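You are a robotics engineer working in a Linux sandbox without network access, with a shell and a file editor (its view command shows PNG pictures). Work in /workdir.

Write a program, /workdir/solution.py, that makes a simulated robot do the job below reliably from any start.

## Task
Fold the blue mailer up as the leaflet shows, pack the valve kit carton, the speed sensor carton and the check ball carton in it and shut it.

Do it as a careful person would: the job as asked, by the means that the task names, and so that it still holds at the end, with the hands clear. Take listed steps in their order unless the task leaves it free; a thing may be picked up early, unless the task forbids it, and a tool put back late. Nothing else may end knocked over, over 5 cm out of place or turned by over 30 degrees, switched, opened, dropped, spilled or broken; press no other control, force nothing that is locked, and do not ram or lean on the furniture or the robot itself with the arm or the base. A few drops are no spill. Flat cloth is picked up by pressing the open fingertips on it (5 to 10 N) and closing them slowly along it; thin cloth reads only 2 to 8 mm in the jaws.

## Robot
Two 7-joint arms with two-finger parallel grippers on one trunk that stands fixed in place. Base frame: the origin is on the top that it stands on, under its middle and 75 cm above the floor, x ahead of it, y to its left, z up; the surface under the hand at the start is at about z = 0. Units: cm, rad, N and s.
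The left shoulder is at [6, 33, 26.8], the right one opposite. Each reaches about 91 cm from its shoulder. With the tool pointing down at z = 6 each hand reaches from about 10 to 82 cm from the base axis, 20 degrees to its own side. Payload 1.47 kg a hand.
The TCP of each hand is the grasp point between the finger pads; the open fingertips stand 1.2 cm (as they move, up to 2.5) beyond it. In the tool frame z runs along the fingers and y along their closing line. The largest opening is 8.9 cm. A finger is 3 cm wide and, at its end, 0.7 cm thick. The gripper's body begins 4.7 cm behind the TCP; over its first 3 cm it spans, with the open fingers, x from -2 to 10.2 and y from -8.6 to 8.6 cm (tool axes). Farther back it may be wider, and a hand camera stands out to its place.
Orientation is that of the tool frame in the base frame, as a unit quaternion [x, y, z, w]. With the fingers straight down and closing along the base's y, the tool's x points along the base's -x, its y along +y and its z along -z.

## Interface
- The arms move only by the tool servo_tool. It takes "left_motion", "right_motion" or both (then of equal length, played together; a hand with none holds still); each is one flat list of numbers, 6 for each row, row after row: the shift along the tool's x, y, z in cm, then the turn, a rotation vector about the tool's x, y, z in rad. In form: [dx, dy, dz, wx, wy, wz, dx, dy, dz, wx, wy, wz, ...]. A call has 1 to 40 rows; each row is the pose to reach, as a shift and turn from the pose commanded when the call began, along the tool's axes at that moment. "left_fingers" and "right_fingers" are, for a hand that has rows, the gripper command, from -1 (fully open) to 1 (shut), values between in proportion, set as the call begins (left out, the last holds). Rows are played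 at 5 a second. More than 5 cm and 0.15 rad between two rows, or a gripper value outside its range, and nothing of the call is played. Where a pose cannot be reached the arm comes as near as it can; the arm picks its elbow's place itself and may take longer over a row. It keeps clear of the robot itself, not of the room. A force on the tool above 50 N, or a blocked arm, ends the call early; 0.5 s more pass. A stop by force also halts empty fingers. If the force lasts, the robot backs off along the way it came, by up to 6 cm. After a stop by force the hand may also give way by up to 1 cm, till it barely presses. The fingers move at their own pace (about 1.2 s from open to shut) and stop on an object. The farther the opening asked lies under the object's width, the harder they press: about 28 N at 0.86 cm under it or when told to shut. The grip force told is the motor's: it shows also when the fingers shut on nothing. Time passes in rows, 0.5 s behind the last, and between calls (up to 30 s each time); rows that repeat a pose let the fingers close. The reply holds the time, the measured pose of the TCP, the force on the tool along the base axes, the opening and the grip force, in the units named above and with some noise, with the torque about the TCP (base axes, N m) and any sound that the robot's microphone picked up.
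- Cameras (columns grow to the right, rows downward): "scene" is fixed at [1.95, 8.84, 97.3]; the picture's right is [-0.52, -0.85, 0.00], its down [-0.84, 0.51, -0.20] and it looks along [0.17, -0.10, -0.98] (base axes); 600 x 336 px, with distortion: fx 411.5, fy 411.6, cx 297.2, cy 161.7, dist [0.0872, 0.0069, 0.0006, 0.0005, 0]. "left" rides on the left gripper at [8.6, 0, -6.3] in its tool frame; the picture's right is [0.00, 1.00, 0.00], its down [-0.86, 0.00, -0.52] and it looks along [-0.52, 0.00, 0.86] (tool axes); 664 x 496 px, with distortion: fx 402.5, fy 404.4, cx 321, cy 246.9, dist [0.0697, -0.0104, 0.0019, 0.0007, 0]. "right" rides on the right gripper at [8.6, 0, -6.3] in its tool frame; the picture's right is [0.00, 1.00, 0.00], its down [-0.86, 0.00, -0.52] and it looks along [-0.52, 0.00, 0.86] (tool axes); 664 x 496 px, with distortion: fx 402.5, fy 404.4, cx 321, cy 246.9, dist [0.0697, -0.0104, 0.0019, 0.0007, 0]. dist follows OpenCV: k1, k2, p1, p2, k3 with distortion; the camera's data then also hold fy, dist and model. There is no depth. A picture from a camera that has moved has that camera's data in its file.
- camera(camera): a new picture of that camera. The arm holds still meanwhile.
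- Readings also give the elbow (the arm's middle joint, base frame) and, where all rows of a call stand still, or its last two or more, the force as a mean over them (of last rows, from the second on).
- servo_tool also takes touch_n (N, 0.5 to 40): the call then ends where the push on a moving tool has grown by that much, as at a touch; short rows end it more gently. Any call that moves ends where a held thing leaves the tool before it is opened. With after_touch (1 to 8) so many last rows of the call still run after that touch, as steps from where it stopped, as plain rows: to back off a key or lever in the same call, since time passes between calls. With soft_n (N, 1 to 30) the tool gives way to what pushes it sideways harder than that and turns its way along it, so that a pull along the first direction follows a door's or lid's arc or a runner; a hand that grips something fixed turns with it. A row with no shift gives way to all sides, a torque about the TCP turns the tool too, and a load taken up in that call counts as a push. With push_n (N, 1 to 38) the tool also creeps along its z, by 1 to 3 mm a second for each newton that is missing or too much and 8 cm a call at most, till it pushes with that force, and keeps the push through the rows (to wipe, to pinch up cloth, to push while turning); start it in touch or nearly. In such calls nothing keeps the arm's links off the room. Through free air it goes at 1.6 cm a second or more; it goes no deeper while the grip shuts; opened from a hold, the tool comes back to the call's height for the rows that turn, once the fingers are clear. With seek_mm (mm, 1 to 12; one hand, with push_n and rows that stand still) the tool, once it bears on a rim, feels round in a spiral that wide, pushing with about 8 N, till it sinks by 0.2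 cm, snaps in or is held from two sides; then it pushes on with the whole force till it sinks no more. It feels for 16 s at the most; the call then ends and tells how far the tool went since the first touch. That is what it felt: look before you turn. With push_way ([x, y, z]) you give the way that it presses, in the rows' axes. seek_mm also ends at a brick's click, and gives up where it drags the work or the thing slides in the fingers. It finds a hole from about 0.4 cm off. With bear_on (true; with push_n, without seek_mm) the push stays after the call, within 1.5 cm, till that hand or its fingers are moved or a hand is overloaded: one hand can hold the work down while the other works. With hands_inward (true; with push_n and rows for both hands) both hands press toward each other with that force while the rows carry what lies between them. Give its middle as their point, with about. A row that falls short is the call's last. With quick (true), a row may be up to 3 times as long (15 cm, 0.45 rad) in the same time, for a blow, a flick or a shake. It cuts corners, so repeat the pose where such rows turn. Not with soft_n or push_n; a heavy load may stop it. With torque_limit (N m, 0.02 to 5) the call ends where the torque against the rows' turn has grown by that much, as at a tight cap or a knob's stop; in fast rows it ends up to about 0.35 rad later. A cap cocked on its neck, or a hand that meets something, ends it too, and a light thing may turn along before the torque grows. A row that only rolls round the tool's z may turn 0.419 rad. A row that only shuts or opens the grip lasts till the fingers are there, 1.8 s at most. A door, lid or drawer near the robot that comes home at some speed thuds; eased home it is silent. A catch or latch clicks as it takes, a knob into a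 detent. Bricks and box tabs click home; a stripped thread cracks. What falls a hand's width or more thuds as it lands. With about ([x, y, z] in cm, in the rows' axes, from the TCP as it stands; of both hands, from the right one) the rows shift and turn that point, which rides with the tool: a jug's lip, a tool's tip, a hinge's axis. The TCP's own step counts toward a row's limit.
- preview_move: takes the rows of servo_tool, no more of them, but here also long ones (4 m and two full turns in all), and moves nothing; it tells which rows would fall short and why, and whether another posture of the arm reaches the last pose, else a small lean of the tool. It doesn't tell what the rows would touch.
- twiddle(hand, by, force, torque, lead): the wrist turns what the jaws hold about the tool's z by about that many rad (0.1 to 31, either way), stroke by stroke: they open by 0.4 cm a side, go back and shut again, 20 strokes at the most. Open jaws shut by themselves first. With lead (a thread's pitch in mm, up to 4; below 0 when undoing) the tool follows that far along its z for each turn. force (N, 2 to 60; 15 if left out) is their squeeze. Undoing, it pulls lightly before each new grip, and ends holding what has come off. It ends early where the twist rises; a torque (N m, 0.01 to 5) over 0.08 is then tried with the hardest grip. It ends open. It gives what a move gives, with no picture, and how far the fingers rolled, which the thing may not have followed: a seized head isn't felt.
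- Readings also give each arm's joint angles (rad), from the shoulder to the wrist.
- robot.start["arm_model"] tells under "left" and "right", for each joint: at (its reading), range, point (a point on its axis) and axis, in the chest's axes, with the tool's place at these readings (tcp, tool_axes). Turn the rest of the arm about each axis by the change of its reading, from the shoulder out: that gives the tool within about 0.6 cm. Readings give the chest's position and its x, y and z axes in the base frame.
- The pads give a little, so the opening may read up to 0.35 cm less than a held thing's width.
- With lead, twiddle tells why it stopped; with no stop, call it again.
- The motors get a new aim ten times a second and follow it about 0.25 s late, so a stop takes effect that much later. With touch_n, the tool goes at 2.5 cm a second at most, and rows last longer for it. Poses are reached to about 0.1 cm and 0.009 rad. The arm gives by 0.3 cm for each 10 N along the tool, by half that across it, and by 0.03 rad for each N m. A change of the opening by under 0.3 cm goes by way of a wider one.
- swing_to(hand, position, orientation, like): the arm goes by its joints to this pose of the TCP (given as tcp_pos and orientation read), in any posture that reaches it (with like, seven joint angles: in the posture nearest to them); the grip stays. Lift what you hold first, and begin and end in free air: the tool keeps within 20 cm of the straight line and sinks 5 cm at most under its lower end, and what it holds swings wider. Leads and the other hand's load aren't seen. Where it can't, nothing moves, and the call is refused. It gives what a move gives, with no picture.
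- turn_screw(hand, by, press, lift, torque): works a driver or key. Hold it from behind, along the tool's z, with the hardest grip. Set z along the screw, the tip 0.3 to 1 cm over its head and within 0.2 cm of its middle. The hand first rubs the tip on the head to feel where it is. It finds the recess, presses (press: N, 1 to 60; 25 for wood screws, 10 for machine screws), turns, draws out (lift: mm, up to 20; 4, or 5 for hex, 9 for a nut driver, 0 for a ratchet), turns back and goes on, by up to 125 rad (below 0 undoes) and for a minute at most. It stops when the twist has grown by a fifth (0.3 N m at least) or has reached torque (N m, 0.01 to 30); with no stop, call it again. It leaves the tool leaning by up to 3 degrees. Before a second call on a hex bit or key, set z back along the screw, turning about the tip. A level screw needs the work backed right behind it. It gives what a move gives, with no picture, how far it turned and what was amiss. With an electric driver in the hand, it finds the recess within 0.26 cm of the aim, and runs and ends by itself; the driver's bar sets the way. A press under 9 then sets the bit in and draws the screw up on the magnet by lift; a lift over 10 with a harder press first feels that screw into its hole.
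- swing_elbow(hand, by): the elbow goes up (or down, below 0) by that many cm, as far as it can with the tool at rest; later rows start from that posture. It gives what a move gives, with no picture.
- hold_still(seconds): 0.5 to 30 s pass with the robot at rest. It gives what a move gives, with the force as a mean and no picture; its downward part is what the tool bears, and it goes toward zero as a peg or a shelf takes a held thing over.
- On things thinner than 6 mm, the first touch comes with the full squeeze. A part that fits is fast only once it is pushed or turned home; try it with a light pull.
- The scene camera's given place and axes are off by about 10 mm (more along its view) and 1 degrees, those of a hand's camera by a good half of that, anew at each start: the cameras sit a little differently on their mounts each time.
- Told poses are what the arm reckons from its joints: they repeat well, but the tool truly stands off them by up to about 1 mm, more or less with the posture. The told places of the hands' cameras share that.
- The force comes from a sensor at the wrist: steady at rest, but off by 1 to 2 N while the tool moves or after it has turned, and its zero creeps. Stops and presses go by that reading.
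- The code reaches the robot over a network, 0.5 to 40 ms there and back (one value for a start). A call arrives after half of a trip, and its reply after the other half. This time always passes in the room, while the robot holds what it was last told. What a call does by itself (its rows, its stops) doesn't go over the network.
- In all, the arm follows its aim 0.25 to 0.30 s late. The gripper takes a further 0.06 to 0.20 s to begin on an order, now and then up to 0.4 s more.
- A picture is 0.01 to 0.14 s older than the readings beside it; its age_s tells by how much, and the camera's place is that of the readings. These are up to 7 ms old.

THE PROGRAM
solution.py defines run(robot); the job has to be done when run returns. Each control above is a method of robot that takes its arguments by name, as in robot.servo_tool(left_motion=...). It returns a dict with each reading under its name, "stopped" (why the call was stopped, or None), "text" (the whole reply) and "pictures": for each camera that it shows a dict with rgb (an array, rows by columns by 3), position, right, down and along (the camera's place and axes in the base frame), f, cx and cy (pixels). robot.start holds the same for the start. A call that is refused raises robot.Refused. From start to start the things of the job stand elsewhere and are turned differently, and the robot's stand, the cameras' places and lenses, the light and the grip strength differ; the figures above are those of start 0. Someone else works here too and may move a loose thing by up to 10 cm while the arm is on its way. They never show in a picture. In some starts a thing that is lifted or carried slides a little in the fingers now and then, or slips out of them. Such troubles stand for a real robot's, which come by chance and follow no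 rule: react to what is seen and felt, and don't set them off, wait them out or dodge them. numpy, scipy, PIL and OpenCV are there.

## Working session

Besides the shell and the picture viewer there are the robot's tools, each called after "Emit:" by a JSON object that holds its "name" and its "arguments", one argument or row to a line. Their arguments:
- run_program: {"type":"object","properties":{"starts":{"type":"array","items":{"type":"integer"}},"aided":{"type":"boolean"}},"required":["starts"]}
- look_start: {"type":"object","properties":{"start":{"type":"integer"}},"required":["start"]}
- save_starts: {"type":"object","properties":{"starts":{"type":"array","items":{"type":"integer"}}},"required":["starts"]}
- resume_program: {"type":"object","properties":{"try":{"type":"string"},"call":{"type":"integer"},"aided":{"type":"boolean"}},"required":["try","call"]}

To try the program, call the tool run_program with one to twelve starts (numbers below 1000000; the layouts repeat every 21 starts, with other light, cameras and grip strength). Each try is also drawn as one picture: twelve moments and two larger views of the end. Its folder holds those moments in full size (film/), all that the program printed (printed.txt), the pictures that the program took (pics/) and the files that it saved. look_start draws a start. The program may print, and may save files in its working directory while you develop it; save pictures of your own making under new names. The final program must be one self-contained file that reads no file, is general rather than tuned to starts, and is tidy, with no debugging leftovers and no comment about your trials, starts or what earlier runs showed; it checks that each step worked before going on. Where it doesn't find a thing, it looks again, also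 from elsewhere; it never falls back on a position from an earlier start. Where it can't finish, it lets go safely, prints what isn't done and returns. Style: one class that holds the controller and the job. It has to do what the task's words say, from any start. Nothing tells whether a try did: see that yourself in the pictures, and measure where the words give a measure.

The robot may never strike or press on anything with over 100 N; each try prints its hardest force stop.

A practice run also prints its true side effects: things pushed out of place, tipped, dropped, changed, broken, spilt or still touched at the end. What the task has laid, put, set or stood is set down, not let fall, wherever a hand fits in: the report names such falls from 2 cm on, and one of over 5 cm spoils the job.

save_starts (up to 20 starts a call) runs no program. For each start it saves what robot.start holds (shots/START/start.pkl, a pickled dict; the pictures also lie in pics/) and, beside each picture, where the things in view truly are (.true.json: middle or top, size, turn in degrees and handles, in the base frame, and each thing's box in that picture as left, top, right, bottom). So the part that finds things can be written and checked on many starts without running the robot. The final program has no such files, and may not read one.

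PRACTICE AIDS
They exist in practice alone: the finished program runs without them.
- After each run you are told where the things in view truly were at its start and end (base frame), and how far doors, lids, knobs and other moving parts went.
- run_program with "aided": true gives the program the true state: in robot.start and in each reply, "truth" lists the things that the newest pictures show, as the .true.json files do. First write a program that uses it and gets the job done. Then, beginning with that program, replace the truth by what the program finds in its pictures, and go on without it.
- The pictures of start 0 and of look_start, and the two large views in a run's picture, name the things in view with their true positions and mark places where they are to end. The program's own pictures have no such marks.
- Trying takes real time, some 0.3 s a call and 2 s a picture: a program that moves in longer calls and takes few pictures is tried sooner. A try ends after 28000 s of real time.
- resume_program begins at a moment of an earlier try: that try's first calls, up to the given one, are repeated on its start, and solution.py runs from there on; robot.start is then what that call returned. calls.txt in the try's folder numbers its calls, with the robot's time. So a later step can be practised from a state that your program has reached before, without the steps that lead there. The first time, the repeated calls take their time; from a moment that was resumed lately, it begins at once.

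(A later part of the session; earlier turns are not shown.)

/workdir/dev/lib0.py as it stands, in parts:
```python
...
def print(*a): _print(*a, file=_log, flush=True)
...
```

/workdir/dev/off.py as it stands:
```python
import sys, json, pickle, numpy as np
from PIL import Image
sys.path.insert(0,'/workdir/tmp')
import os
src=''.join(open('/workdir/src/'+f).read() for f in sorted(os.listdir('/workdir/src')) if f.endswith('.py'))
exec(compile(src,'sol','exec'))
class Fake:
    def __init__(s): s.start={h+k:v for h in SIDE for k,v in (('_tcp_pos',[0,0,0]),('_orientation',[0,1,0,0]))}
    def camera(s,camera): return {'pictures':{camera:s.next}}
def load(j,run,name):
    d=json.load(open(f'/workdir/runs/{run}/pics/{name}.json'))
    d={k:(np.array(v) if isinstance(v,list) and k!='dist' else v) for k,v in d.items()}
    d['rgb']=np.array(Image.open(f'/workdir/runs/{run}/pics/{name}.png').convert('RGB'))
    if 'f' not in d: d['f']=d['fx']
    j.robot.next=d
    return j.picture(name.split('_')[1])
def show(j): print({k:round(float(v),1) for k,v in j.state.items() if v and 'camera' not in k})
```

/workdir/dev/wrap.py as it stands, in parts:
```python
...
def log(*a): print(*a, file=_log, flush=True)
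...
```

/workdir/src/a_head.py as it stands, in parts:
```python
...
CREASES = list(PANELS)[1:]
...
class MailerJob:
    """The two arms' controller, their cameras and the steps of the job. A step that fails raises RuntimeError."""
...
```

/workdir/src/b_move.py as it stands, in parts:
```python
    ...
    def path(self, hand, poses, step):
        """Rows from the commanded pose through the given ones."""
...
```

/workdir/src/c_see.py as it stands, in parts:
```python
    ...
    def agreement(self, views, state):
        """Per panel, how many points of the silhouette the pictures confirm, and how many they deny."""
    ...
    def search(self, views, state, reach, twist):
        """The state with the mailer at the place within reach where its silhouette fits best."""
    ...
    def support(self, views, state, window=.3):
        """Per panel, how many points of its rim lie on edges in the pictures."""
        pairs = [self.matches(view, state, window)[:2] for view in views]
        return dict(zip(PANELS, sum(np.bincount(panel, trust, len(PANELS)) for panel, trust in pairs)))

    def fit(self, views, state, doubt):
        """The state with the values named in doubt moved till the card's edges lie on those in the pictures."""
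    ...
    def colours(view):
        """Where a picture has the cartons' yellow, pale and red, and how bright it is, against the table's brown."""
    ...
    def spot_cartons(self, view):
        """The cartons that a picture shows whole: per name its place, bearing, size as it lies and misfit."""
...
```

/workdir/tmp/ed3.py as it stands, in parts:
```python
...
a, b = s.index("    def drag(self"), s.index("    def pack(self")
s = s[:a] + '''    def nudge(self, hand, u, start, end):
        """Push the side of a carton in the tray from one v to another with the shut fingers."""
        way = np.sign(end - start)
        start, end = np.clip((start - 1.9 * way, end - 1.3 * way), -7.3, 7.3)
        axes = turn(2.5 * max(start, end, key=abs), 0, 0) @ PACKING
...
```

```bash
cd /workdir && dev/c 095 122 12 125 | grep -v "^ *[0-9]* \(lift\|grip\)" | head -120
```

```text
===== 12 pack the check ball carton call 311 t 655.6 21:08:37
 312 travel r [2.04 -38.04 11.85] F [0 1 -2] g 5.97 
* 313 cartons check [27.1 -38.06] 120 m0.02 e0.1 z0.8
 314 pick r [2.09 -38.13 4.06] F [0 1 -2] g 5.97 
 315 pick r [2.07 -38.16 0.85] F [0 0 0] g 5.97 
 317 transport r [1.07 -19.91 2.86] F [0 -1 2] g 2.75 STOP40 LEFT
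 321 trace r [-2.07 -0.04 13.02] F [0 -1 2] g 0.0 
* 322 locate OK [109 6] [25.1 0.01 -0.03] err [0.1 -0.04] front 87/87, back 85/86?, lid 3/0?, flap 5/4?, Lfe 90?, Lbe 90?, Lo
 323 pack r [1.46 -22.07 16.99] F [0 0 2] g 0.0 
 324 travel l [4.87 29.95 23.6] F [0 0 0] g 0.0 
 325 travel r [-1.96 -24.05 18.99] F [0 0 2] g 0.0 
 326 look r [-2.05 -9.04 13.96] F [0 -1 2] g 0.0 
* 327 locate OK [55 0] [25.11 -0.04 0.09] err [0.12 -0.08] front 87/87, back 84/86?, lid 2/0?, flap 5/4?, Lfe 90?, Lbe 90?, L
 328 take_side_wall r [-0.06 -9.06 8.95] F [0 -1 2] g 4.0 
 329 take_side_wall r [0.01 -9.11 4.29] F [0 0 0] g 4.0 
 331 slide r [-0.15 5.01 4.21] F [0 0 0] g 0.96 
 333 let_go r [0.01 -9.06 13.17] F [0 0 0] g 2.96 
 334 trace r [-2.02 -26.08 18.94] F [0 0 0] g 2.96 
 335 find_carton r [-2.05 -26.07 25.54] F [0 0 0] g 2.96 
* 336 cartons check [27.19 -23.57] 159 m0.03 e0.1 z0.8
 337 travel r [2.18 -37.71 11.59] F [0 0 0] g 5.97 
* 338 cartons check [27.14 -23.55] 158 m0.03 e0.1 z0.8
 339 pick r [2.06 -37.76 3.78] F [0 0 0] g 5.97 
 340 pick r [2.1 -37.72 0.67] F [0 0 0] g 5.97 
 342 transport r [7.97 -47.57 1.29] F [0 0 -2] g 3.39 
* 347 cartons check [33.03 -33.64] 29 m0.04 e0.1 z0.8
 348 travel l [4.98 15.95 23.6] F [0 0 0] g 0.0 
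 349 travel r [-2.06 -24.03 19.06] F [0 0 2] g 4.0 
 350 look r [-2.04 -8.94 14.11] F [0 0 2] g 4.0 
* 351 locate OK [55 0] [24.92 13.92 0.12] err [0.1 -0.06] front 87/87, back 84/86?, lid 3/0?, flap 5/4?, Lfe 90/89?, Lbe 90?,
 352 take_side_wall r [-0.01 -8.99 9.11] F [0 -1 2] g 4.0 
 353 take_side_wall r [0 -8.93 4.44] F [0 0 1] g 4.0 
 355 slide r [0 -22.88 4.31] F [0 0 1] g 0.96 
 357 let_go r [-0.04 -9.03 13.38] F [0 0 0] g 2.96 
 358 trace r [-2.07 -26.02 19.05] F [0 0 0] g 2.96 
 359 travel r [6.05 -31.36 13.49] F [0 1 -2] g 5.97 
 360 travel r [7.94 -33.67 11.85] F [0 0 -1] g 5.97 
* 361 cartons check [32.95 -33.68] 31 m0.02 e0.1 z0.8
 362 pick r [7.84 -33.68 4.09] F [1 0 0] g 5.97 
 363 pick r [7.89 -33.72 0.97] F [0 0 0] g 5.97 
 365 transport r [3.63 -24.46 3.07] F [0 0 -1] g 3.39 
 366 transport r [1.64 -22.22 3.07] F [0 0 0] g 2.75 STOP14 LEFT
 370 find_carton r [1.63 -22.27 25.64] F [0 0 0] g 3.97 
* 371 cartons check [27.49 -23.16] 145 m0.04 e0.1 z0.8
 372 travel l [4.98 29.95 23.6] F [0 0 0] g 0.0 
 373 travel r [-2.01 -23.98 19] F [0 0 0] g 3.97 
 374 look r [-2.02 -9.01 14.1] F [0 0 0] g 3.97 
* 375 locate OK [55 0] [24.92 -0.02 0.31] err [0.09 -0.07] front 87/87, back 84/86?, lid 3/0?, flap 5/4?, Lfe 90?, Lbe 90?, L
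 376 take_side_wall r [-0.05 -9 9.02] F [0 0 0] g 3.97 
 377 take_side_wall r [-0.05 -9.01 4.4] F [0 0 0] g 3.97 
 379 slide r [0.08 5.03 4.23] F [0 -1 0] g 0.96 
 381 let_go r [-0.03 -8.97 13.3] F [0 0 0] g 2.96 
 382 trace r [-2.08 -25.98 18.98] F [0 0 0] g 2.96 
 383 find_carton r [-2.05 -26.02 25.58] F [0 0 0] g 2.96 
* 384 cartons check [27.48 -23.13] 146 m0.05 e0.0 z0.8
 385 travel r [2.4 -37.18 11.54] F [1 0 -1] g 5.97 
* 386 cartons check [27.48 -23.09] 145 m0.03 e0.0 z0.8
 387 pick r [2.37 -37.15 3.88] F [0 0 0] g 5.97 
 388 pick r [2.34 -37.14 0.68] F [0 0 0] g 5.97 
 390 transport r [3.71 -38.79 2.75] F [0 0 0] g 2.75 STOP7 LEFT
 394 find_carton r [3.7 -38.84 25.59] F [0 0 -1] g 3.97 
* 395 cartons check [27.3 -23.43] 145 m0.04 e0.1 z0.8
 396 travel r [2.28 -37.48 11.59] F [0 0 0] g 5.97 
* 397 cartons check [27.21 -23.4] 145 m0.03 e0.1 z0.8
 398 pick r [2.15 -37.47 3.79] F [0 0 0] g 5.97 
 399 pick r [2.21 -37.46 0.66] F [0 0 0] g 5.97 
 401 transport r [7.98 -47.55 1.23] F [0 1 -2] g 3.39 
* 406 cartons check [33.06 -33.6] 30 m0.03 e0.1 z0.8
 407 travel l [4.98 15.95 23.6] F [1 0 -1] g 0.0 
 408 travel r [-2.06 -23.95 19.04] F [0 -1 1] g 4.0 
 409 look r [-2.01 -8.95 13.95] F [0 -1 2] g 4.0 
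* 410 locate OK [54 0] [25.01 13.94 0.09] err [0.11 -0.06] front 87/87, back 84/86?, lid 3/0?, flap 5/4?, Lfe 90/89?, Lbe 90?
 411 take_side_wall r [-0.03 -8.93 8.91] F [0 -1 2] g 4.0 
 412 take_side_wall r [-0.02 -8.96 4.28] F [0 0 0] g 4.0 
 414 slide r [-0.06 -22.88 4.17] F [-1 0 0] g 0.96 
 416 let_go r [-0.01 -8.95 13.24] F [0 0 0] g 2.96 
 417 trace r [-2.01 -25.92 18.97] F [0 0 -1] g 2.96 
 418 travel r [6.12 -31.28 13.42] F [0 0 -2] g 5.97 
 419 travel r [8.02 -33.58 11.82] F [0 0 -1] g 5.97 
* 420 cartons check [32.95 -33.66] 31 m0.02 e0.2 z0.8
 421 pick r [7.91 -33.59 4.01] F [0 0 -1] g 5.97 
 422 pick r [7.87 -33.64 0.87] F [0 0 0] g 5.97 
 424 transport r [4.29 -25.32 2.94] F [0 0 -1] g 2.75 STOP38 LEFT
 428 find_carton r [4.3 -25.35 25.64] F [0 0 -1] g 3.97 
* 429 cartons check [30.01 -26.38] 39 m0.05 e0.1 z0.8
 430 travel r [4.99 -26.31 11.72] F [0 0 -1] g 5.97 
* 431 cartons check [30.05 -26.31] 38 m0.03 e0.1 z0.8
 432 pick r [5.07 -26.32 4] F [0 0 -1] g 5.97 
 433 pick r [5.08 -26.32 0.84] F [0 0 0] g 5.97 
 435 transport r [0.46 0.18 4.42] F [0 -1 1] g 3.39 
 440 trace r [-2.01 0.04 12.95] F [0 0 0] g 0.0 
* 441 locate OK [106 7] [24.71 0.56 -0.43] err [0.03 0.09] front 87/87, back 85/86?, lid 3/1?, flap 5/4?, Lfe 90?, Lbe 90?, L
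 442 trace r [0.82 -4.16 4.39] F [-1 0 0] g 0.0 
 443 trace r [0.83 -4.12 2.39] F [0 -1 2] g 0.0 STOP7 TOUCH
 444 nudge r [0.83 -4.44 10.4] F [0 0 0] g 0.0 
 445 trace r [-2.05 0.01 12.98] F [0 0 0] g 0.0 
* 446 locate OK [109 6] [24.72 0.54 -0.42] err [0.12 -0.06] front 86/87, back 85/86?, lid 4/1?, flap 5/4?, Lfe 90?, Lbe 90?, 
 447 trace r [0.73 -4.11 4.47] F [0 0 0] g 0.0 
 448 trace r [0.77 -4.13 2.39] F [0 -1 1] g 0.0 STOP7 TOUCH
 449 nudge r [0.72 -4.55 10.37] F [0 0 0] g 0.0 
 450 trace r [-1.98 -0.03 13.06] F [1 0 0] g 0.0 
* 451 locate OK [108 6] [24.69 0.56 -0.42] err [0.09 -0.04] front 87/87, back 85/86?, lid 4/1?, flap 5/4?, Lfe 90?, Lbe 90?, 
 452 pack r [1.46 -22.02 17] F [0 0 0] g 0.0 
```

```bash
cd /workdir && grep -H "transport.*held thing left" runs/0[6-9]*/log.txt | grep -v "^runs/087" | sed -E 's/runs.//; s/.log.txt//; s/:[0-9]+</</; s/stopped in row ([0-9]+).*/row \1/; s/F \[[^]]*\]//; s/ +/ /g' | cut -c1-110; grep -l "transport" runs/0[6-9]*/log.txt | grep -v 087 | wc -l
```

```text
070_start44: 42 transport<park:728 r [ 24.78 -47.93 3.37] g 2.77 row 18
070_start51: 17 transport<park:728 l [29.56 43.65 2.84] g 2.97 row 25
071_start53: 267 transport<pack:818 l [ 5.97 26.93 3. ] g 2.99 row 23
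071_start54: 256 transport<pack:818 r [ 8.86 -33.63 2.92] g 3.2 row 7
071_start55: 17 transport<park:775 r [ 16.25 -53.5 1.59] g 3.16 row 20
071_start57: 285 transport<pack:818 r [ 0.45 -8.6 7.88] g 3.16 row 23
074_start64: 19 transport<park:805 r [ 8.94 -33.77 3.1 ] g 2.81 row 7
074_start69: 18 transport<park:805 r [ 19.05 -54.44 1.66] g 2.76 row 19
074_start69: 298 transport<pack:883 r [ 5.93 -26.13 3.01] g 2.8 row 30
083_start84: 308 transport<pack:886 r [ 2.66 -34.8 2.98] g 2.73 row 9
083_start85: 252 transport<pack:886 l [ 9.33 32.44 2.91] g 3.0 row 34
083_start85: 296 transport<pack:886 r [ 1.39 -21.83 3. ] g 3.25 row 40
089_start103: 17 transport<park:838 r [ 28.18 -42.84 2.57] g 3.16 row 10
089_start109: 273 transport<pack:917 r [ 3.22 -30.3 3. ] g 3.2 row 22
095_start113: 272 transport<put_in:939 l [ 5.82 27.5 2.92] g 3.01 row 23
095_start116: 317 transport<put_in:939 r [ 3.07 -28.41 2.91] g 2.81 row 15
095_start119: 28 transport<park:859 r [ 0.83 -29.25 3.22] g 4.12 row 8
095_start120: 277 transport<put_in:939 l [ 4.73 25.83 2.9 ] g 2.94 row 28
095_start120: 310 transport<put_in:939 r [ 0.34 -5.89 9.27] g 3.16 row 24
095_start122: 317 transport<put_in:939 r [ 1.07 -19.91 2.86] g 2.75 row 40
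095_start122: 366 transport<put_in:939 r [ 1.64 -22.22 3.07] g 2.75 row 14
095_start122: 390 transport<park:859 r [ 3.71 -38.79 2.75] g 2.75 row 7
095_start122: 424 transport<put_in:939 r [ 4.29 -25.32 2.94] g 2.75 row 38
62
```

```bash
cd /workdir && dev/c 095 120 11 135 | grep -v "^ *[0-9]* \(lift\|grip\)" | head -70; grep -A3 "^  310 " runs/095_start120/log.txt | cut -c1-300
```

```text
===== 11 pack the speed sensor carton call 301 t 626.1 21:08:04
 302 travel l [5.09 29.6 23.34] F [6 0 -1] g 0.0 
 303 travel l [5.09 30.05 23.63] F [5 0 -1] g 0.0 
 304 travel r [7.59 -33.34 11.71] F [-1 0 0] g 6.35 
* 305 cartons speed [33.16 -33.45] 30 m0.01 e0.1 z0.9
 306 pick r [7.78 -33.47 4.01] F [-1 0 0] g 6.35 
 307 pick r [7.8 -33.52 0.84] F [1 0 0] g 6.35 
 309 transport r [3.55 -24.4 2.9] F [0 0 -1] g 3.81 
 310 transport r [0.34 -5.89 9.27] F [1 0 0] g 3.16 STOP24 LEFT
 314 trace r [-2.14 0.05 12.95] F [0 0 0] g 0.0 
* 315 locate OK [98 6] [25 0 0.29] err [0.1 0.05] front 86/86, back 84/85?, lid 2/0?, flap 5?, Lfe 90/89?, Lbe 90?, Louter 90/90, Lstri
 316 pack r [1.43 -21.98 17.05] F [1 0 0] g 0.0 
 317 travel l [5.07 30.03 23.61] F [5 0 0] g 0.0 
 318 travel r [-2.1 -23.98 19.02] F [0 0 0] g 0.0 
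 319 look r [-2.06 -8.94 14] F [1 0 0] g 0.0 
* 320 locate OK [60 0] [25.01 -0.11 0.41] err [0.1 -0.04] front 86/86, back 84/85?, lid 2/0?, flap 5?, Lfe 90?, Lbe 90?, Louter 90?, Ls
 321 take_side_wall r [-0.01 -8.98 9.08] F [1 0 0] g 4.0 
 322 take_side_wall r [-0.09 -8.98 4.33] F [0 0 0] g 4.0 
 324 slide r [-0.02 5.12 4.25] F [-1 -1 1] g 0.96 
 326 let_go r [-0.06 -8.98 13.37] F [0 0 0] g 2.94 
 327 trace r [-1.99 -26.01 19.01] F [0 0 0] g 2.94 
 328 find_carton r [-2.04 -25.96 25.68] F [0 0 0] g 2.94 
* 329 cartons speed [25.4 -13.92] 1 m0.02 e0.1 z0.9
 330 travel r [0.36 -27.96 11.69] F [-1 0 -1] g 6.35 
* 331 cartons speed [25.37 -13.98] 0 m0.03 e0.0 z0.9
 332 pick r [0.31 -27.96 3.86] F [-1 0 -1] g 6.35 
 333 pick r [0.31 -27.96 0.73] F [0 0 0] g 6.35 
 335 transport r [8.09 -47.47 1.27] F [0 0 0] g 3.81 
* 340 cartons check [27.2 -37.91] 28 m0.04 e0.1 z0.8 speed [33.13 -33.4] 30 m0.02 e0.0 z0.9
 341 travel l [4.91 16.06 23.61] F [5 0 0] g 0.0 
 342 travel r [-1.92 -23.98 19.09] F [1 0 0] g 4.43 
 343 look r [-1.96 -8.96 14] F [1 0 0] g 4.43 
* 344 locate OK [58 0] [25.06 14.01 -0.16] err [0.16 -0.04] front 86/86, back 84/85?, lid 3/0?, flap 5/4?, Lfe 90/89?, Lbe 90?, Louter 
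 345 take_side_wall r [0.08 -9.02 8.95] F [1 0 1] g 4.03 
 346 take_side_wall r [0.07 -9.01 4.28] F [0 0 0] g 4.03 
 348 slide r [0.01 -22.97 4.14] F [0 0 0] g 0.96 
 350 let_go r [0.01 -8.96 13.26] F [0 0 0] g 2.94 
 351 trace r [-2.05 -25.96 18.92] F [0 0 0] g 2.94 
 352 travel r [6.15 -31.17 13.42] F [-1 0 0] g 6.35 
 353 travel r [8.06 -33.38 11.79] F [0 0 0] g 6.35 
* 354 cartons speed [33.2 -33.35] 30 m0.02 e0.1 z0.9
 355 pick r [8.06 -33.37 4] F [0 0 0] g 6.35 
 356 pick r [8.13 -33.38 0.84] F [0 0 0] g 6.35 
 358 transport r [3.65 -24.38 2.93] F [0 0 -1] g 3.81 
 359 transport r [0.35 -2.48 4.45] F [0 0 -1] g 3.81 
 364 trace r [-2.09 0 13.04] F [0 0 0] g 0.09 
* 365 locate OK [108 6] [24.89 0.1 -0.03] err [0.09 0] front 86/86, back 84/85?, lid 3/0?, flap 5?, Lfe 90/89?, Lbe 90?, Louter 90/90, 
 366 trace r [0.45 1.27 4.44] F [0 0 0] g 0.0 
 367 trace r [0.46 1.32 0.91] F [0 0 0] g 0.0 
 368 trace r [0.48 -1.64 0.91] F [0 0 0] g 0.0 
 369 nudge r [0.42 -1.19 8.95] F [0 0 0] g 0.0 
 370 trace r [-2.11 0.06 13] F [0 0 0] g 0.0 
* 371 locate OK [107 6] [24.89 0.13 0.04] err [0.09 0.03] front 86/86, back 84/85?, lid 3/0?, flap 5?, Lfe 90/89?, Lbe 90?, Louter 90, 
 372 pack r [1.48 -21.98 16.93] F [0 0 0] g 0.0 
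  310 transport:837<put_in:939 r [ 0.34 -5.89  9.27] F [ 1. -0.  0.] g 3.16   stopped in row 24 (right hand): the held thing left the tool; the commanded pose is now the measured one
  311 grip:249<transport:846 r [ 0.37 -5.99  9.36] F [1. 0. 0.] g 4.37   
  312 lift:257<transport:847 r [ 0.36 -5.96 11.88] F [ 0. -0. -0.] g 4.37   
  313 lift:257<put_in:944 r [ 0.36 -5.96 11.85] F [ 1. -0. -0.] g 4.37   
```

```bash
cd /workdir && cat > tmp/o1.py <<'EOF'
exec(open('/workdir/dev/off.py').read())
j=MailerJob(Fake()); j.state=pickle.load(open('/workdir/runs/095_start113/step11.pkl','rb'))['state']
j.cartons=pickle.load(open('/workdir/runs/095_start113/step11.pkl','rb'))['cartons']
of=j.fit_carton
def fc(view,hull,size):
    r=of(view,hull,size); print('   fit',size, r and (np.round(r['place'],1), round(r['yaw']), r['size'], round(r['misfit'],2))); return r
j.fit_carton=fc
for n in '355_right 357_right 359_right 361_right 363_left 366_left 367_right 369_left 370_right 372_left 373_right 375_left 376_right 378_left 379_right'.split():
    print(n); j.spot_cartons(load(j,'095_start113',n))
EOF
python3 tmp/o1.py
```

```text
355_right
357_right
   fit (4.8, 3.4, 1.6) (array([ 31.4, -29.6]), 104, array([4.8, 3.4, 1.6]), np.float64(0.37))
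   fit (4.8, 3.4, 1.6) None
   fit (4.8, 3.4, 1.6) None
   fit (4.8, 3.4, 1.6) None
359_right
   fit (4.8, 3.4, 1.6) (array([ 31.4, -29.7]), 100, array([4.8, 3.4, 1.6]), np.float64(0.33))
   fit (7.2, 3.6, 1.7) (array([25.3,  5.5]), 190, array([7.2, 3.6, 1.7]), np.float64(0.3))
   fit (4.8, 3.4, 1.6) None
   fit (7.2, 3.6, 1.7) (array([25.3,  5.4]), 9, array([7.2, 3.6, 1.7]), np.float64(0.26))
   fit (4.8, 3.4, 1.6) None
   fit (7.2, 3.6, 1.7) (array([25.3,  5.4]), 9, array([7.2, 3.6, 1.7]), np.float64(0.26))
   fit (4.8, 3.4, 1.6) None
361_right
   fit (4.8, 3.4, 1.6) (array([ 31.5, -29.7]), 109, array([4.8, 3.4, 1.6]), np.float64(0.34))
   fit (6.6, 3.8, 1.8) None
   fit (4.8, 3.4, 1.6) None
   fit (7.2, 3.6, 1.7) (array([24.7,  5.3]), 91, array([7.2, 3.6, 1.7]), np.float64(0.54))
   fit (6.6, 3.8, 1.8) None
   fit (4.8, 3.4, 1.6) None
   fit (7.2, 3.6, 1.7) (array([24.7,  5.3]), 91, array([7.2, 3.6, 1.7]), np.float64(0.54))
   fit (6.6, 3.8, 1.8) None
   fit (4.8, 3.4, 1.6) None
363_left
   fit (6.6, 3.8, 1.8) None
   fit (6.6, 3.8, 1.8) None
   fit (6.6, 3.8, 1.8) None
366_left
   fit (7.2, 3.6, 1.7) None
367_right
   fit (4.8, 3.4, 1.6) (array([ 33.8, -33.3]), 107, array([4.8, 3.4, 1.6]), np.float64(1.73))
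   fit (4.8, 3.4, 1.6) None
   fit (4.8, 3.4, 1.6) (array([ 33.8, -33.3]), 107, array([4.8, 3.4, 1.6]), np.float64(1.73))
369_left
   fit (7.2, 3.6, 1.7) (array([25.6,  5.5]), 2, array([7.2, 1.7, 3.6]), np.float64(0.28))
   fit (7.2, 3.6, 1.7) (array([25.6,  5.4]), 3, array([7.2, 1.7, 3.6]), np.float64(0.28))
   fit (7.2, 3.6, 1.7) (array([25.6,  5.4]), 3, array([7.2, 1.7, 3.6]), np.float64(0.28))
370_right
372_left
373_right
375_left
   fit (7.2, 3.6, 1.7) (array([25.5,  5. ]), 181, array([7.2, 3.6, 1.7]), np.float64(0.14))
   fit (7.2, 3.6, 1.7) (array([25.5,  4.9]), 2, array([7.2, 3.6, 1.7]), np.float64(0.14))
   fit (6.6, 3.8, 1.8) None
   fit (6.6, 3.8, 1.8) (array([ 5.8, 11.3]), 84, array([6.6, 3.8, 1.8]), np.float64(1.06))
   fit (7.2, 3.6, 1.7) (array([25.5,  4.9]), 2, array([7.2, 3.6, 1.7]), np.float64(0.14))
376_right
   fit (7.2, 3.6, 1.7) (array([24.8,  3.9]), 160, array([7.2, 1.7, 3.6]), np.float64(0.9))
   fit (6.6, 3.8, 1.8) None
   fit (7.2, 3.6, 1.7) (array([24.8,  3.9]), 160, array([7.2, 1.7, 3.6]), np.float64(0.9))
378_left
379_right
   fit (4.8, 3.4, 1.6) (array([ 31.7, -29.7]), 121, array([4.8, 3.4, 1.6]), np.float64(0.19))
```

```bash
cd /workdir && cat > tmp/o1.py <<'EOF'
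exec(open('/workdir/dev/off.py').read())
j=MailerJob(Fake()); j.state=pickle.load(open('/workdir/runs/095_start113/step11.pkl','rb'))['state']
W=Image.new('RGB',(1328,992))
for k,n in enumerate('357_right 359_right 367_right 379_right'.split()):
    v=load(j,'095_start113',n); y,p,r,g=j.colours(v); im=v['rgb'].copy()
    im[p]=im[p]*.5+np.array([0,127,0]); im[r]=(255,0,255); im[y]=(255,255,0)
    W.paste(Image.fromarray(im),((k%2)*664,(k//2)*496))
W.save('/workdir/tmp/v.png')
EOF
python3 tmp/o1.py
```

```text
(no output)
```

View /workdir/tmp/v.png

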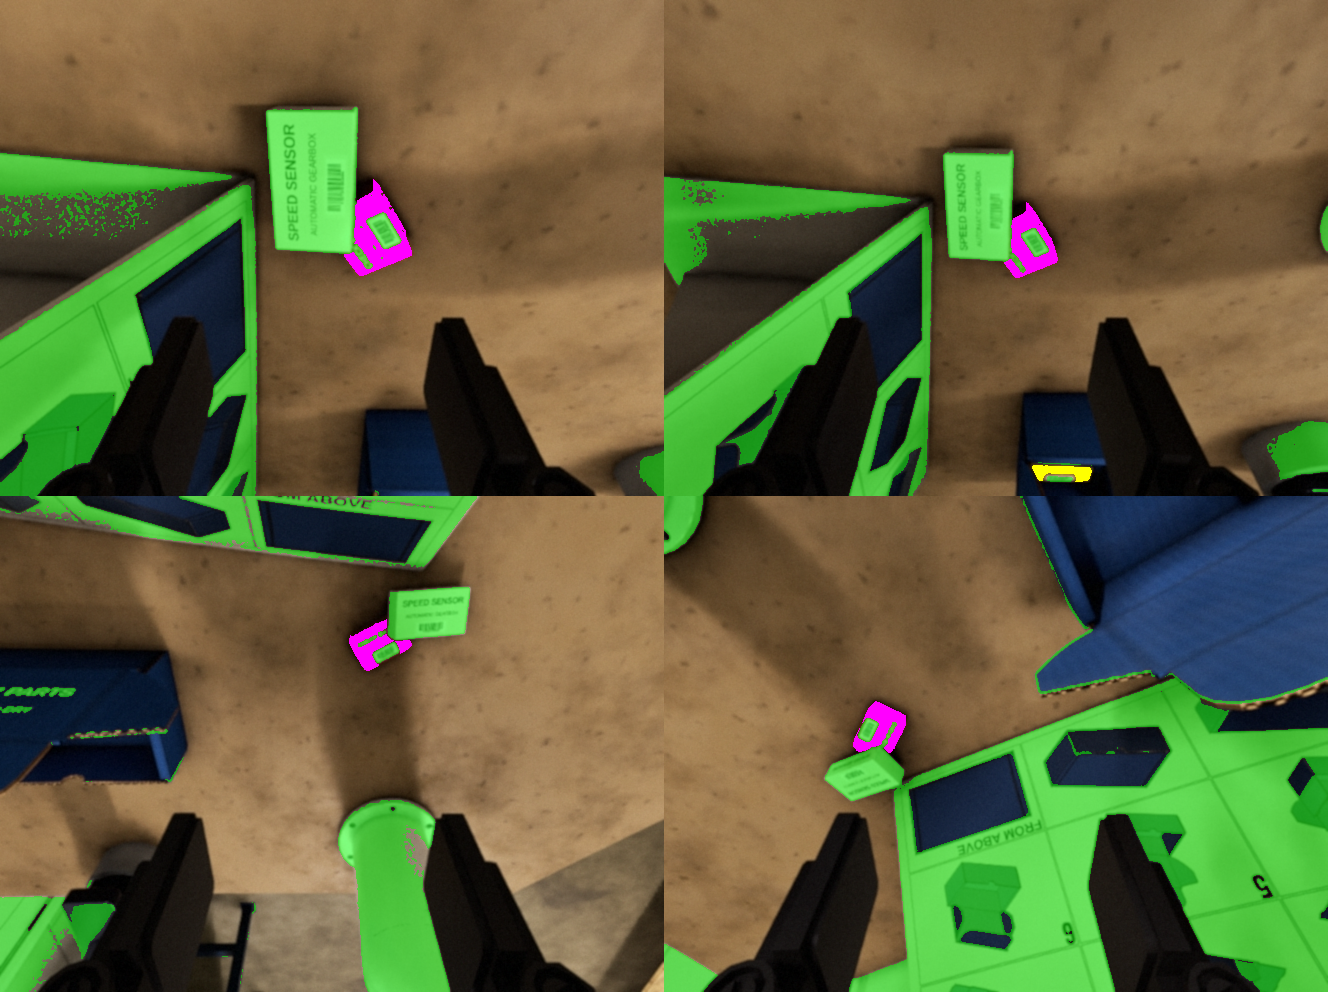

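```bash
cd /workdir && for d in runs/095_* runs/089_*; do echo "$(basename $d) $(grep 'lift:[0-9]*<fold_first_side' $d/log.txt | tail -2 | sed -E 's/.* l \[//; s/\. +/ /g; s/ +/ /g' | cut -c1-60 | tr '\n' '|') $(grep 'pinch:' $d/log.txt | grep -c xx) $(grep -A1 'lift:[0-9]*<fold_first_side' $d/log.txt | tail -1 | grep -o 'front [0-9]*\|back [0-9]*' | tr '\n' ' ')"; done; grep -h "lift\|front\|grip" runs/091_start104/log.txt | sed -E 's/<[^ ]*//; s/\. +/ /g; s/ +/ /g' | cut -c1-140 | head -50
```

```text
095_start111 0.09 9.12 1.42] F [-3 3 11.] g 0.33 ERR 0.5/0 J[ 1.88 -0.5 -|0.06 9.15 0.94] F [-3 2 9.] g 0.33 ERR 0.4/0 J[ 1.91 -0.47 -| 0 front 88 back 85 
095_start112 0.14 9.14 1.06] F [-2 2 9.] g 0.31 |0.14 9.21 0.87] F [-2 1 8.] g 0.31 | 0 front 87 back 84 
095_start113 0.16 9.14 1.33] F [-2 5 14.] g 0.32 ERR 0.4/0 J[ 1.87 -0.49 |0.18 9.16 1.01] F [-1 6 13.] g 0.32 | 0 front 87 back 85 
095_start114 0.23 9.09 1.48] F [-4 2 11.] g 0.32 ERR 0.5/0 J[ 1.85 -0.47 |0.25 9.12 0.93] F [-2 2 9.] g 0.32 ERR 0.4/0 J[ 1.88 -0.44 -| 0 front 88 back 85 
095_start115 0.1 9.14 1.31] F [-2 6 13.] g 0.32 ERR 0.4/0 J[ 1.86 -0.49 -|0.12 9.16 0.88] F [-3 6 12.] g 0.32 | 0 front 88 back 84 
095_start116 0.07 9.1 1.4 ] F [-4 4 15.] g 0.35 ERR 0.5/0 J[ 1.87 -0.51 -|0.06 9.19 0.93] F [-3 5 12.] g 0.35 ERR 0.4/0 J[ 1.9 -0.49 -| 0 front 88 back 84 
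095_start117 0.17 9.18 1.36] F [-3 1 15.] g 0.32 ERR 0.4/0 J[ 1.84 -0.47 |0.2 9.19 1.01] F [-3 2 13.] g 0.32 ERR 0.4/0 J[ 1.86 -0.45 -| 0 front 87 back 82 
095_start118 -0 9.12 1.27] F [-2 2 12.] g 0.31 ERR 0.4/0 J[ 1.92 -0.59 -1|0.01 9.13 0.95] F [-1 2 10.] g 0.31 ERR 0.4/0 J[ 1.94 -0.58 | 0 front 87 back 84 
095_start119 -0.12 9.1 1.32] F [-1 2 10.] g 0.31 ERR 0.4/0 J[ 1.87 -0.51 |-0.08 9.16 0.93] F [-0 3 8.] g 0.31 | 0 front 88 back 84 
095_start120 0.14 9.39 1.01] F [-6 1 10.] g 0.31 |0.15 9.39 0.89] F [-8 1 9.] g 0.31 | 0 front 86 back 84 
095_start121 0.09 9.32 1.28] F [-3 2 12.] g 0.32 |0.08 9.38 0.99] F [-1 2 11.] g 0.32 | 0 front 86 back 83 
095_start122 0.15 9.13 1.28] F [-1 2 11.] g 0.32 ERR 0.4/0 J[ 1.85 -0.45 |0.17 9.16 0.87] F [-1 2 9.] g 0.32 | 0 front 88 back 84 
089_start103 0.3 9.19 1.3 ] F [-2 3 10.] g 0.32 ERR 0.5/0 J[ 1.91 -0.54 -|0.31 9.19 0.83] F [-0 3 8.] g 0.32 ERR 0.4/0 J[ 1.93 -0.52 -| 0 front 88 back 86 
089_start104 0.06 9.33 1.25] F [-2 2 10.] g 0.33 |0.06 9.35 1.09] F [-2 2 10.] g 0.33 | 0 front 86 back 83 
089_start109 0.28 9.15 1.44] F [-5 2 17.] g 0.32 ERR 0.6/1 J[ 1.91 -0.56 |0.3 9.2 0.79] F [-3 1 12.] g 0.32 ERR 0.5/1 J[ 1.95 -0.53 -1| 0 back 86 front 89 
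* 2 locate OK [72 0] [28.93 5 -0.16] err [-0 0.11] front 76/76?, back 75?, lid -3/1?, flap 5/4?, Lfe 77/76?, Lbe 77/76, Rfe 80?, Rbe 74?, Ro
 4 grip:245 l [0.7 8.97 1.92] F [-0 -1 0.] g 0.3 
 T [29.2, 4.8, 0.2] -89.0 Lfe 76, Lbe 88, front 75, back 74
 8 grip:245 l [0.68 8.97 2.1 ] F [-0 -1 0.] g 5.0 
 9 lift:253 l [0.64 9.02 9.13] F [-0 -2 -0.] g 5.0 
* 11 locate OK [73 5] [29.25 4.96 1.31] err [0.04 0.12] front 76/75?, back 76/74?, lid -3/1?, flap 5/4?, Lfe 77/76?, Lbe 78/76, Rfe 80?, Rbe
 13 grip:245 l [0.49 9.01 1.9 ] F [-0 -1 0.] g 0.33 
 T [29.7, 4.7, 0.2] -86.0 Lfe 86, Lbe 87, front 75, back 74
 17 grip:245 l [0.47 9.01 2.07] F [-0 -1 0.] g 4.96 
 18 lift:253 l [0.39 8.97 9.08] F [-0 -1 -0.] g 4.96 
* 20 locate OK [74 2] [29.68 4.79 4.22] err [0 0.08] front 76/75?, back 76?, lid -3/0?, flap 5/4?, Lfe 77/76?, Lbe 78/76, Rfe 80/78?, Rbe 74
 22 grip:245 l [0.31 8.94 1.9 ] F [-0 -1 0.] g 0.33 
 T [30.0, 4.5, 0.2] -84.0 Lfe 86, Lbe 87, front 75, back 73
 26 grip:245 l [0.29 8.96 2.08] F [-0 -1 -0.] g 5.0 
 27 lift:253 l [0.23 8.99 9.06] F [-1 -1 -0.] g 5.0 
* 29 locate OK [77 0] [30.1 4.65 6.4 ] err [0.06 0.12] front 76/75?, back 76?, lid -3/0?, flap 5/4?, Lfe 77/76?, Lbe 78/76, Rfe 80/78?, Rbe 
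 31 grip:245 l [0.1 8.92 1.98] F [-0 -2 2.] g 0.33 
 T [30.3, 4.3, 0.2] -82.0 Lfe 85, Lbe 86, front 74, back 72
 35 grip:245 l [0.04 8.97 2.14] F [-1 -1 -0.] g 5.03 
 36 lift:253 l [0.03 9.01 9.07] F [-1 -1 -0.] g 5.03 
* 38 locate OK [75 3] [30.36 4.4 8.29] err [0.04 0.11] front 76/74?, back 75?, lid -3/0?, flap 5/4?, Lfe 77/76?, Lbe 78/76, Rfe 80/78?, Rbe 
 40 grip:245 l [-0.13 8.94 1.92] F [ 0 -2 2.] g 0.33 
 T [30.2, 4.1, 0.2] -82.0 Lfe 87, Lbe 87, front 74, back 71
 44 grip:245 l [-0.17 8.98 2.07] F [-1 -1 -0.] g 4.96 
 45 lift:253 l [-0.14 8.99 9.06] F [-1 -2 -0.] g 4.96 
* 47 locate OK [74 2] [30.27 4.21 7.68] err [0.13 0.04] front 76/74?, back 75?, lid -3/0?, flap 5/4?, Lfe 77/76?, Lbe 78/76, Rfe 80/78?, Rbe
 49 grip:245 l [-0.36 8.93 1.83] F [-1 -2 -0.] g 0.33 
 T [29.9, 3.9, 0.2] -84.0 Lfe 88, Lbe 88, front 74, back 71
 53 grip:245 l [-0.38 8.95 2.05] F [-0 -1 0.] g 4.96 
 54 lift:253 l [-0.36 8.98 9.05] F [-1 -1 -0.] g 4.96 
* 56 locate OK [76 5] [29.96 4.08 6.57] err [0.11 0.13] front 76/74?, back 74?, lid -3/0?, flap 5/4?, Lfe 77/76?, Lbe 78/76, Rfe 80/78?, Rbe
 58 grip:245 l [-0.56 8.92 1.86] F [-1 -1 0.] g 0.3 
 T [29.6, 3.9, 0.2] -85.0 Lfe 88, Lbe 76, front 74, back 71
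 62 grip:245 l [-0.58 8.91 2.05] F [-1 -2 -0.] g 5.03 
 63 lift:253 l [-0.61 8.98 9.03] F [-1 -1 -0.] g 5.03 
```

```bash
cd /workdir && cat > tmp/o2.py <<'EOF'
exec(open('/workdir/dev/off.py').read())
import re,glob,os
for s in range(111,123):
    run='095_start%d'%s; L=open(f'/workdir/runs/{run}/log.txt').read().split('\n')
    k=max(i for i,l in enumerate(L) if re.search(r'lift:\d+<fold_first_side',l))
    n=int([l for l in L[k:] if l.startswith('* ')][0].split()[1])
    j=MailerJob(Fake()); j.state=json.load(open(f'/workdir/runs/{run}/t{n:03d}.json'))['state']
    # picture numbers: find the left/right pair following the scene peeks
    names=sorted(os.path.basename(p)[:-4] for p in glob.glob(f'/workdir/runs/{run}/pics/*.png'))
    pair=[(a,b) for a,b in zip(names,names[1:]) if a.endswith('left') and b.endswith('right') and int(b[:3])==int(a[:3])+1 and n<int(a[:3])<n+70][0]
    views=[load(j,run,p) for p in pair]
    doubt={name:3 for name in CREASES if j.state[name]}; doubt.update(x=1.5,y=1.5,yaw=5)
    out=[]
    for name,a in ((None,0),('front',76),('back',75)):
        st=j.fit(views,{**j.state,name:a} if name else j.state,{**doubt,'front':1,'back':1})
        out.append('%.0f/%s'%(sum(j.support(views,st,.3).values()), j.agreement(views,st).sum(1).astype(int)))
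    print(s,pair,out)
EOF
python3 tmp/o2.py
```

```text
111 ('243_left', '244_right') ['153/[116  15]', '133/[115   9]', '138/[102  21]']
112 ('244_left', '245_right') ['160/[113  18]', '138/[112  10]', '148/[102  20]']
113 ('252_left', '253_right') ['131/[96 19]', '106/[92 14]', '132/[100  33]']
114 ('237_left', '238_right') ['144/[102  22]', '117/[96 18]', '144/[104  34]']
115 ('230_left', '231_right') ['113/[84 22]', '99/[78 20]', '112/[82 32]']
116 ('256_left', '257_right') ['150/[104  22]', '124/[97 18]', '148/[103  29]']
117 ('228_left', '229_right') ['130/[93 15]', '107/[90 12]', '129/[94 24]']
118 ('243_left', '244_right') ['151/[111  15]', '129/[108  11]', '144/[102  32]']
119 ('251_left', '252_right') ['131/[91 28]', '105/[89 23]', '127/[90 37]']
120 ('243_left', '244_right') ['156/[116  14]', '129/[108   9]', '144/[110  13]']
121 ('231_left', '232_right') ['145/[106  19]', '121/[104  13]', '143/[104  24]']
122 ('243_left', '244_right') ['154/[104  22]', '138/[110   9]', '142/[93 26]']
```

```bash
cd /workdir && cat > tmp/jumps.py <<'EOF'
import glob,json,re,os,numpy as np
for d in sorted(glob.glob('/workdir/runs/0[789][0-9]_start*')):
    if int(os.path.basename(d)[:3]) not in (71,74,83,89,95): continue
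    L=open(d+'/log.txt').read().split('\n'); lines={}; step={}; cur=None
    for l in L:
        if l.startswith('====='): cur=l.split()[1]
        m=re.match(r'\s+(\d+) (\S+)',l)
        if m: lines[int(m.group(1))]=m.group(2); step[int(m.group(1))]=cur
    last={}
    for f in sorted(glob.glob(d+'/t[0-9]*.json')):
        n=int(os.path.basename(f)[1:4]); t=json.load(open(f))['truth'] or []
        t=t['things'] if isinstance(t,dict) else t
        for x in t:
            if x['name']=='blue mailer' or 'carton' in x['name']:
                p=np.array(x['centre'][:2]); k=x['name']
                if k in last and np.linalg.norm(p-last[k][1])>2.5:
                    between=' '.join(lines.get(i,'') for i in range(last[k][0],n))
                    ok=('slide' in between or 'carry_blank' in between and 'play' not in between or 'swing_lid' in between) if k=='blue mailer' else 'transport' in between
                    if not ok and (k=='blue mailer' or x['centre'][2]<1.1):
                        print(os.path.basename(d),k[:6],'calls',last[k][0],n,'step',step.get(n-1),last[k][1],p,round(np.linalg.norm(p-last[k][1]),1),'yaw',last[k][2],x['yaw'],[lines.get(i,'').split(':')[0] for i in range(last[k][0],n) if i in lines][-7:])
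                last[k]=(n,p,x['yaw'])
EOF
python3 tmp/jumps.py | cut -c1-220
```

```text
071_start46 check  calls 13 20 step 1 [ 28.3 -10.8] [ 33.2 -18.9] 9.5 yaw 61.0 62.0 ['pick', 'pick', 'grip', 'grip', 'lift', 'travel']
071_start57 speed  calls 272 278 step 11 [ 33.2 -33.5] [ 35.7 -38.8] 5.9 yaw -150.0 -150.0 ['pick', 'pick', 'grip', 'lift', 'travel']
071_start57 blue m calls 298 304 step 11 [25.  0.] [15.9  2. ] 9.3 yaw -90.0 -132.0 ['pick', 'pick', 'grip', 'lift', 'travel']
071_start57 blue m calls 304 318 step 11 [15.9  2. ] [15.1 10.3] 8.3 yaw -132.0 -157.0 ['lift', 'trace', 'grip', 'trace', 'trace', 'nudge', 'trace']
071_start62 valve  calls 254 261 step 10 [24.2 47.5] [25.9 40.3] 7.4 yaw -54.0 -50.0 ['pick', 'pick', 'grip', 'grip', 'lift', 'travel']
074_start67 check  calls 296 303 step 12 [ 34.8 -33.3] [ 35.5 -24.2] 9.1 yaw 61.0 63.0 ['pick', 'pick', 'grip', 'grip', 'lift', 'travel']
074_start73 check  calls 265 272 step 12 [ 40.2 -33.7] [ 46.8 -32. ] 6.8 yaw 141.0 148.0 ['pick', 'pick', 'grip', 'grip', 'lift', 'travel']
083_start82 check  calls 24 31 step 1 [16. -4.] [23.7 -2.6] 7.8 yaw 106.0 106.0 ['pick', 'pick', 'grip', 'grip', 'lift', 'travel']
083_start82 blue m calls 111 121 step 4 [24.4  1.3] [27.6  1.4] 3.2 yaw -90.0 -94.0 ['trace', 'trace', 'fold_front_wall', 'trace', 'trace', 'fold_front_wall', 'look']
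083_start82 blue m calls 121 128 step 5 [27.6  1.4] [24.   1.2] 3.6 yaw -94.0 -87.0 ['trace', 'fold_back_wall', 'fold_back_wall', 'fold_back_wall', 'fold_back_wall', 'look']
083_start83 blue m calls 111 118 step 5 [25.8  1.1] [20.7  1.6] 5.1 yaw -93.0 -88.0 ['trace', 'fold_back_wall', 'fold_back_wall', 'fold_back_wall', 'fold_back_wall', 'look']
083_start86 check  calls 289 295 step 12 [ 26.8 -38. ] [ 26.2 -33. ] 5.0 yaw 30.0 30.0 ['pick', 'pick', 'grip', 'lift', 'travel']
089_start109 blue m calls 297 308 step 11 [25.   0.1] [25.4 10.8] 10.7 yaw -90.0 -90.0 ['transport', 'transport', 'lift', 'grip', 'lift', 'lift', 'trace']
095_start119 speed  calls 300 307 step 11 [ 33.1 -33.5] [ 28.1 -25.6] 9.3 yaw -150.0 -150.0 ['pick', 'pick', 'grip', 'grip', 'lift', 'travel']
```

```bash
cd /workdir && for d in runs/074_* runs/083_* runs/089_* runs/095_*; do echo -n "$(basename $d | cut -c10-): "; grep 'lift:[0-9]*<transport' $d/log.txt | grep "TOUCH" | sed -E 's/.* [lr] \[([^]]*)\].*/\1/' | awk '{printf "%s ", $3}'; echo -n "| "; done | fold -w 200
```

```text
63: 0.18 0.8 0.46 | 64: 0.74 1.05 0.7 0.68 0.7 | 65: 0.23 1.92 0.75 0.74 1.36 | 66: 0.23 0.66 0.77 1.11 1.28 | 67: 0.31 0.43 0.77 0.66 0.2 0.79 | 68: 0.25 0.53 0.82 0.8 1.15 | 69: 0.21 0.43 0.76 0.89 
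1.37 | 70: 0.28 0.55 0.78 0.79 0.77 1.33 | 71: 0.2 0.66 0.67 0.79 1.19 | 72: 0.48 | 73: 0.23 0.81 0.89 0.37 0.8 | 74: 0.27 0.2 0.85 0.83 0.78 1.2 | 75: 0.2 0.73 0.9 0.75 | 76: 0.14 0.26 0.8 0.71 | 77:
 0.23 0.58 0.78 0.76 0.78 | 78: 0.19 0.5 1.13 0.82 1.26 | 79: 0.9 0.78 0.68 | 80: 0.21 0.69 0.85 0.73 0.85 | 81: 0.33 0.52 0.87 0.78 | 82: 0.34 0.28 0.81 0.79 | 83: 0.28 0.27 0.78 0.72 | 84: 0.27 0.76
 0.42 0.77 0.78 | 85: 0.69 0.96 0.58 0.76 0.3 1.17 | 86: 0.33 1.11 0.64 0.74 | 103: 0.27 0.21 0.6 0.7 | 104: 0.19 0.16 0.8 0.74 | 109: 0.18 0.49 0.86 0.45 0.65 0.85 2.57 | 111: 0.62 0.6 0.9 0.84 | 112
: 0.26 0.58 0.88 0.77 0.74 | 113: 0.16 0.8 2.56 | 114: 0.47 0.3 0.85 0.78 | 115: 0.21 0.89 0.76 1. | 116: 0.27 0.23 0.86 0.91 0.83 | 117: 0.26 0.88 0.78 0.76 | 118: 0.18 0.26 0.84 0.78 | 119: 0.27 0.4
4 0.98 0.77 0.21 0.95 | 120: 0.27 0.44 1. 0.79 0.36 0.77 | 121: 0.92 0.81 0.85 | 122: 0.3 0.7 0.84 1.13 0.74 0.33 0.3 | 
```

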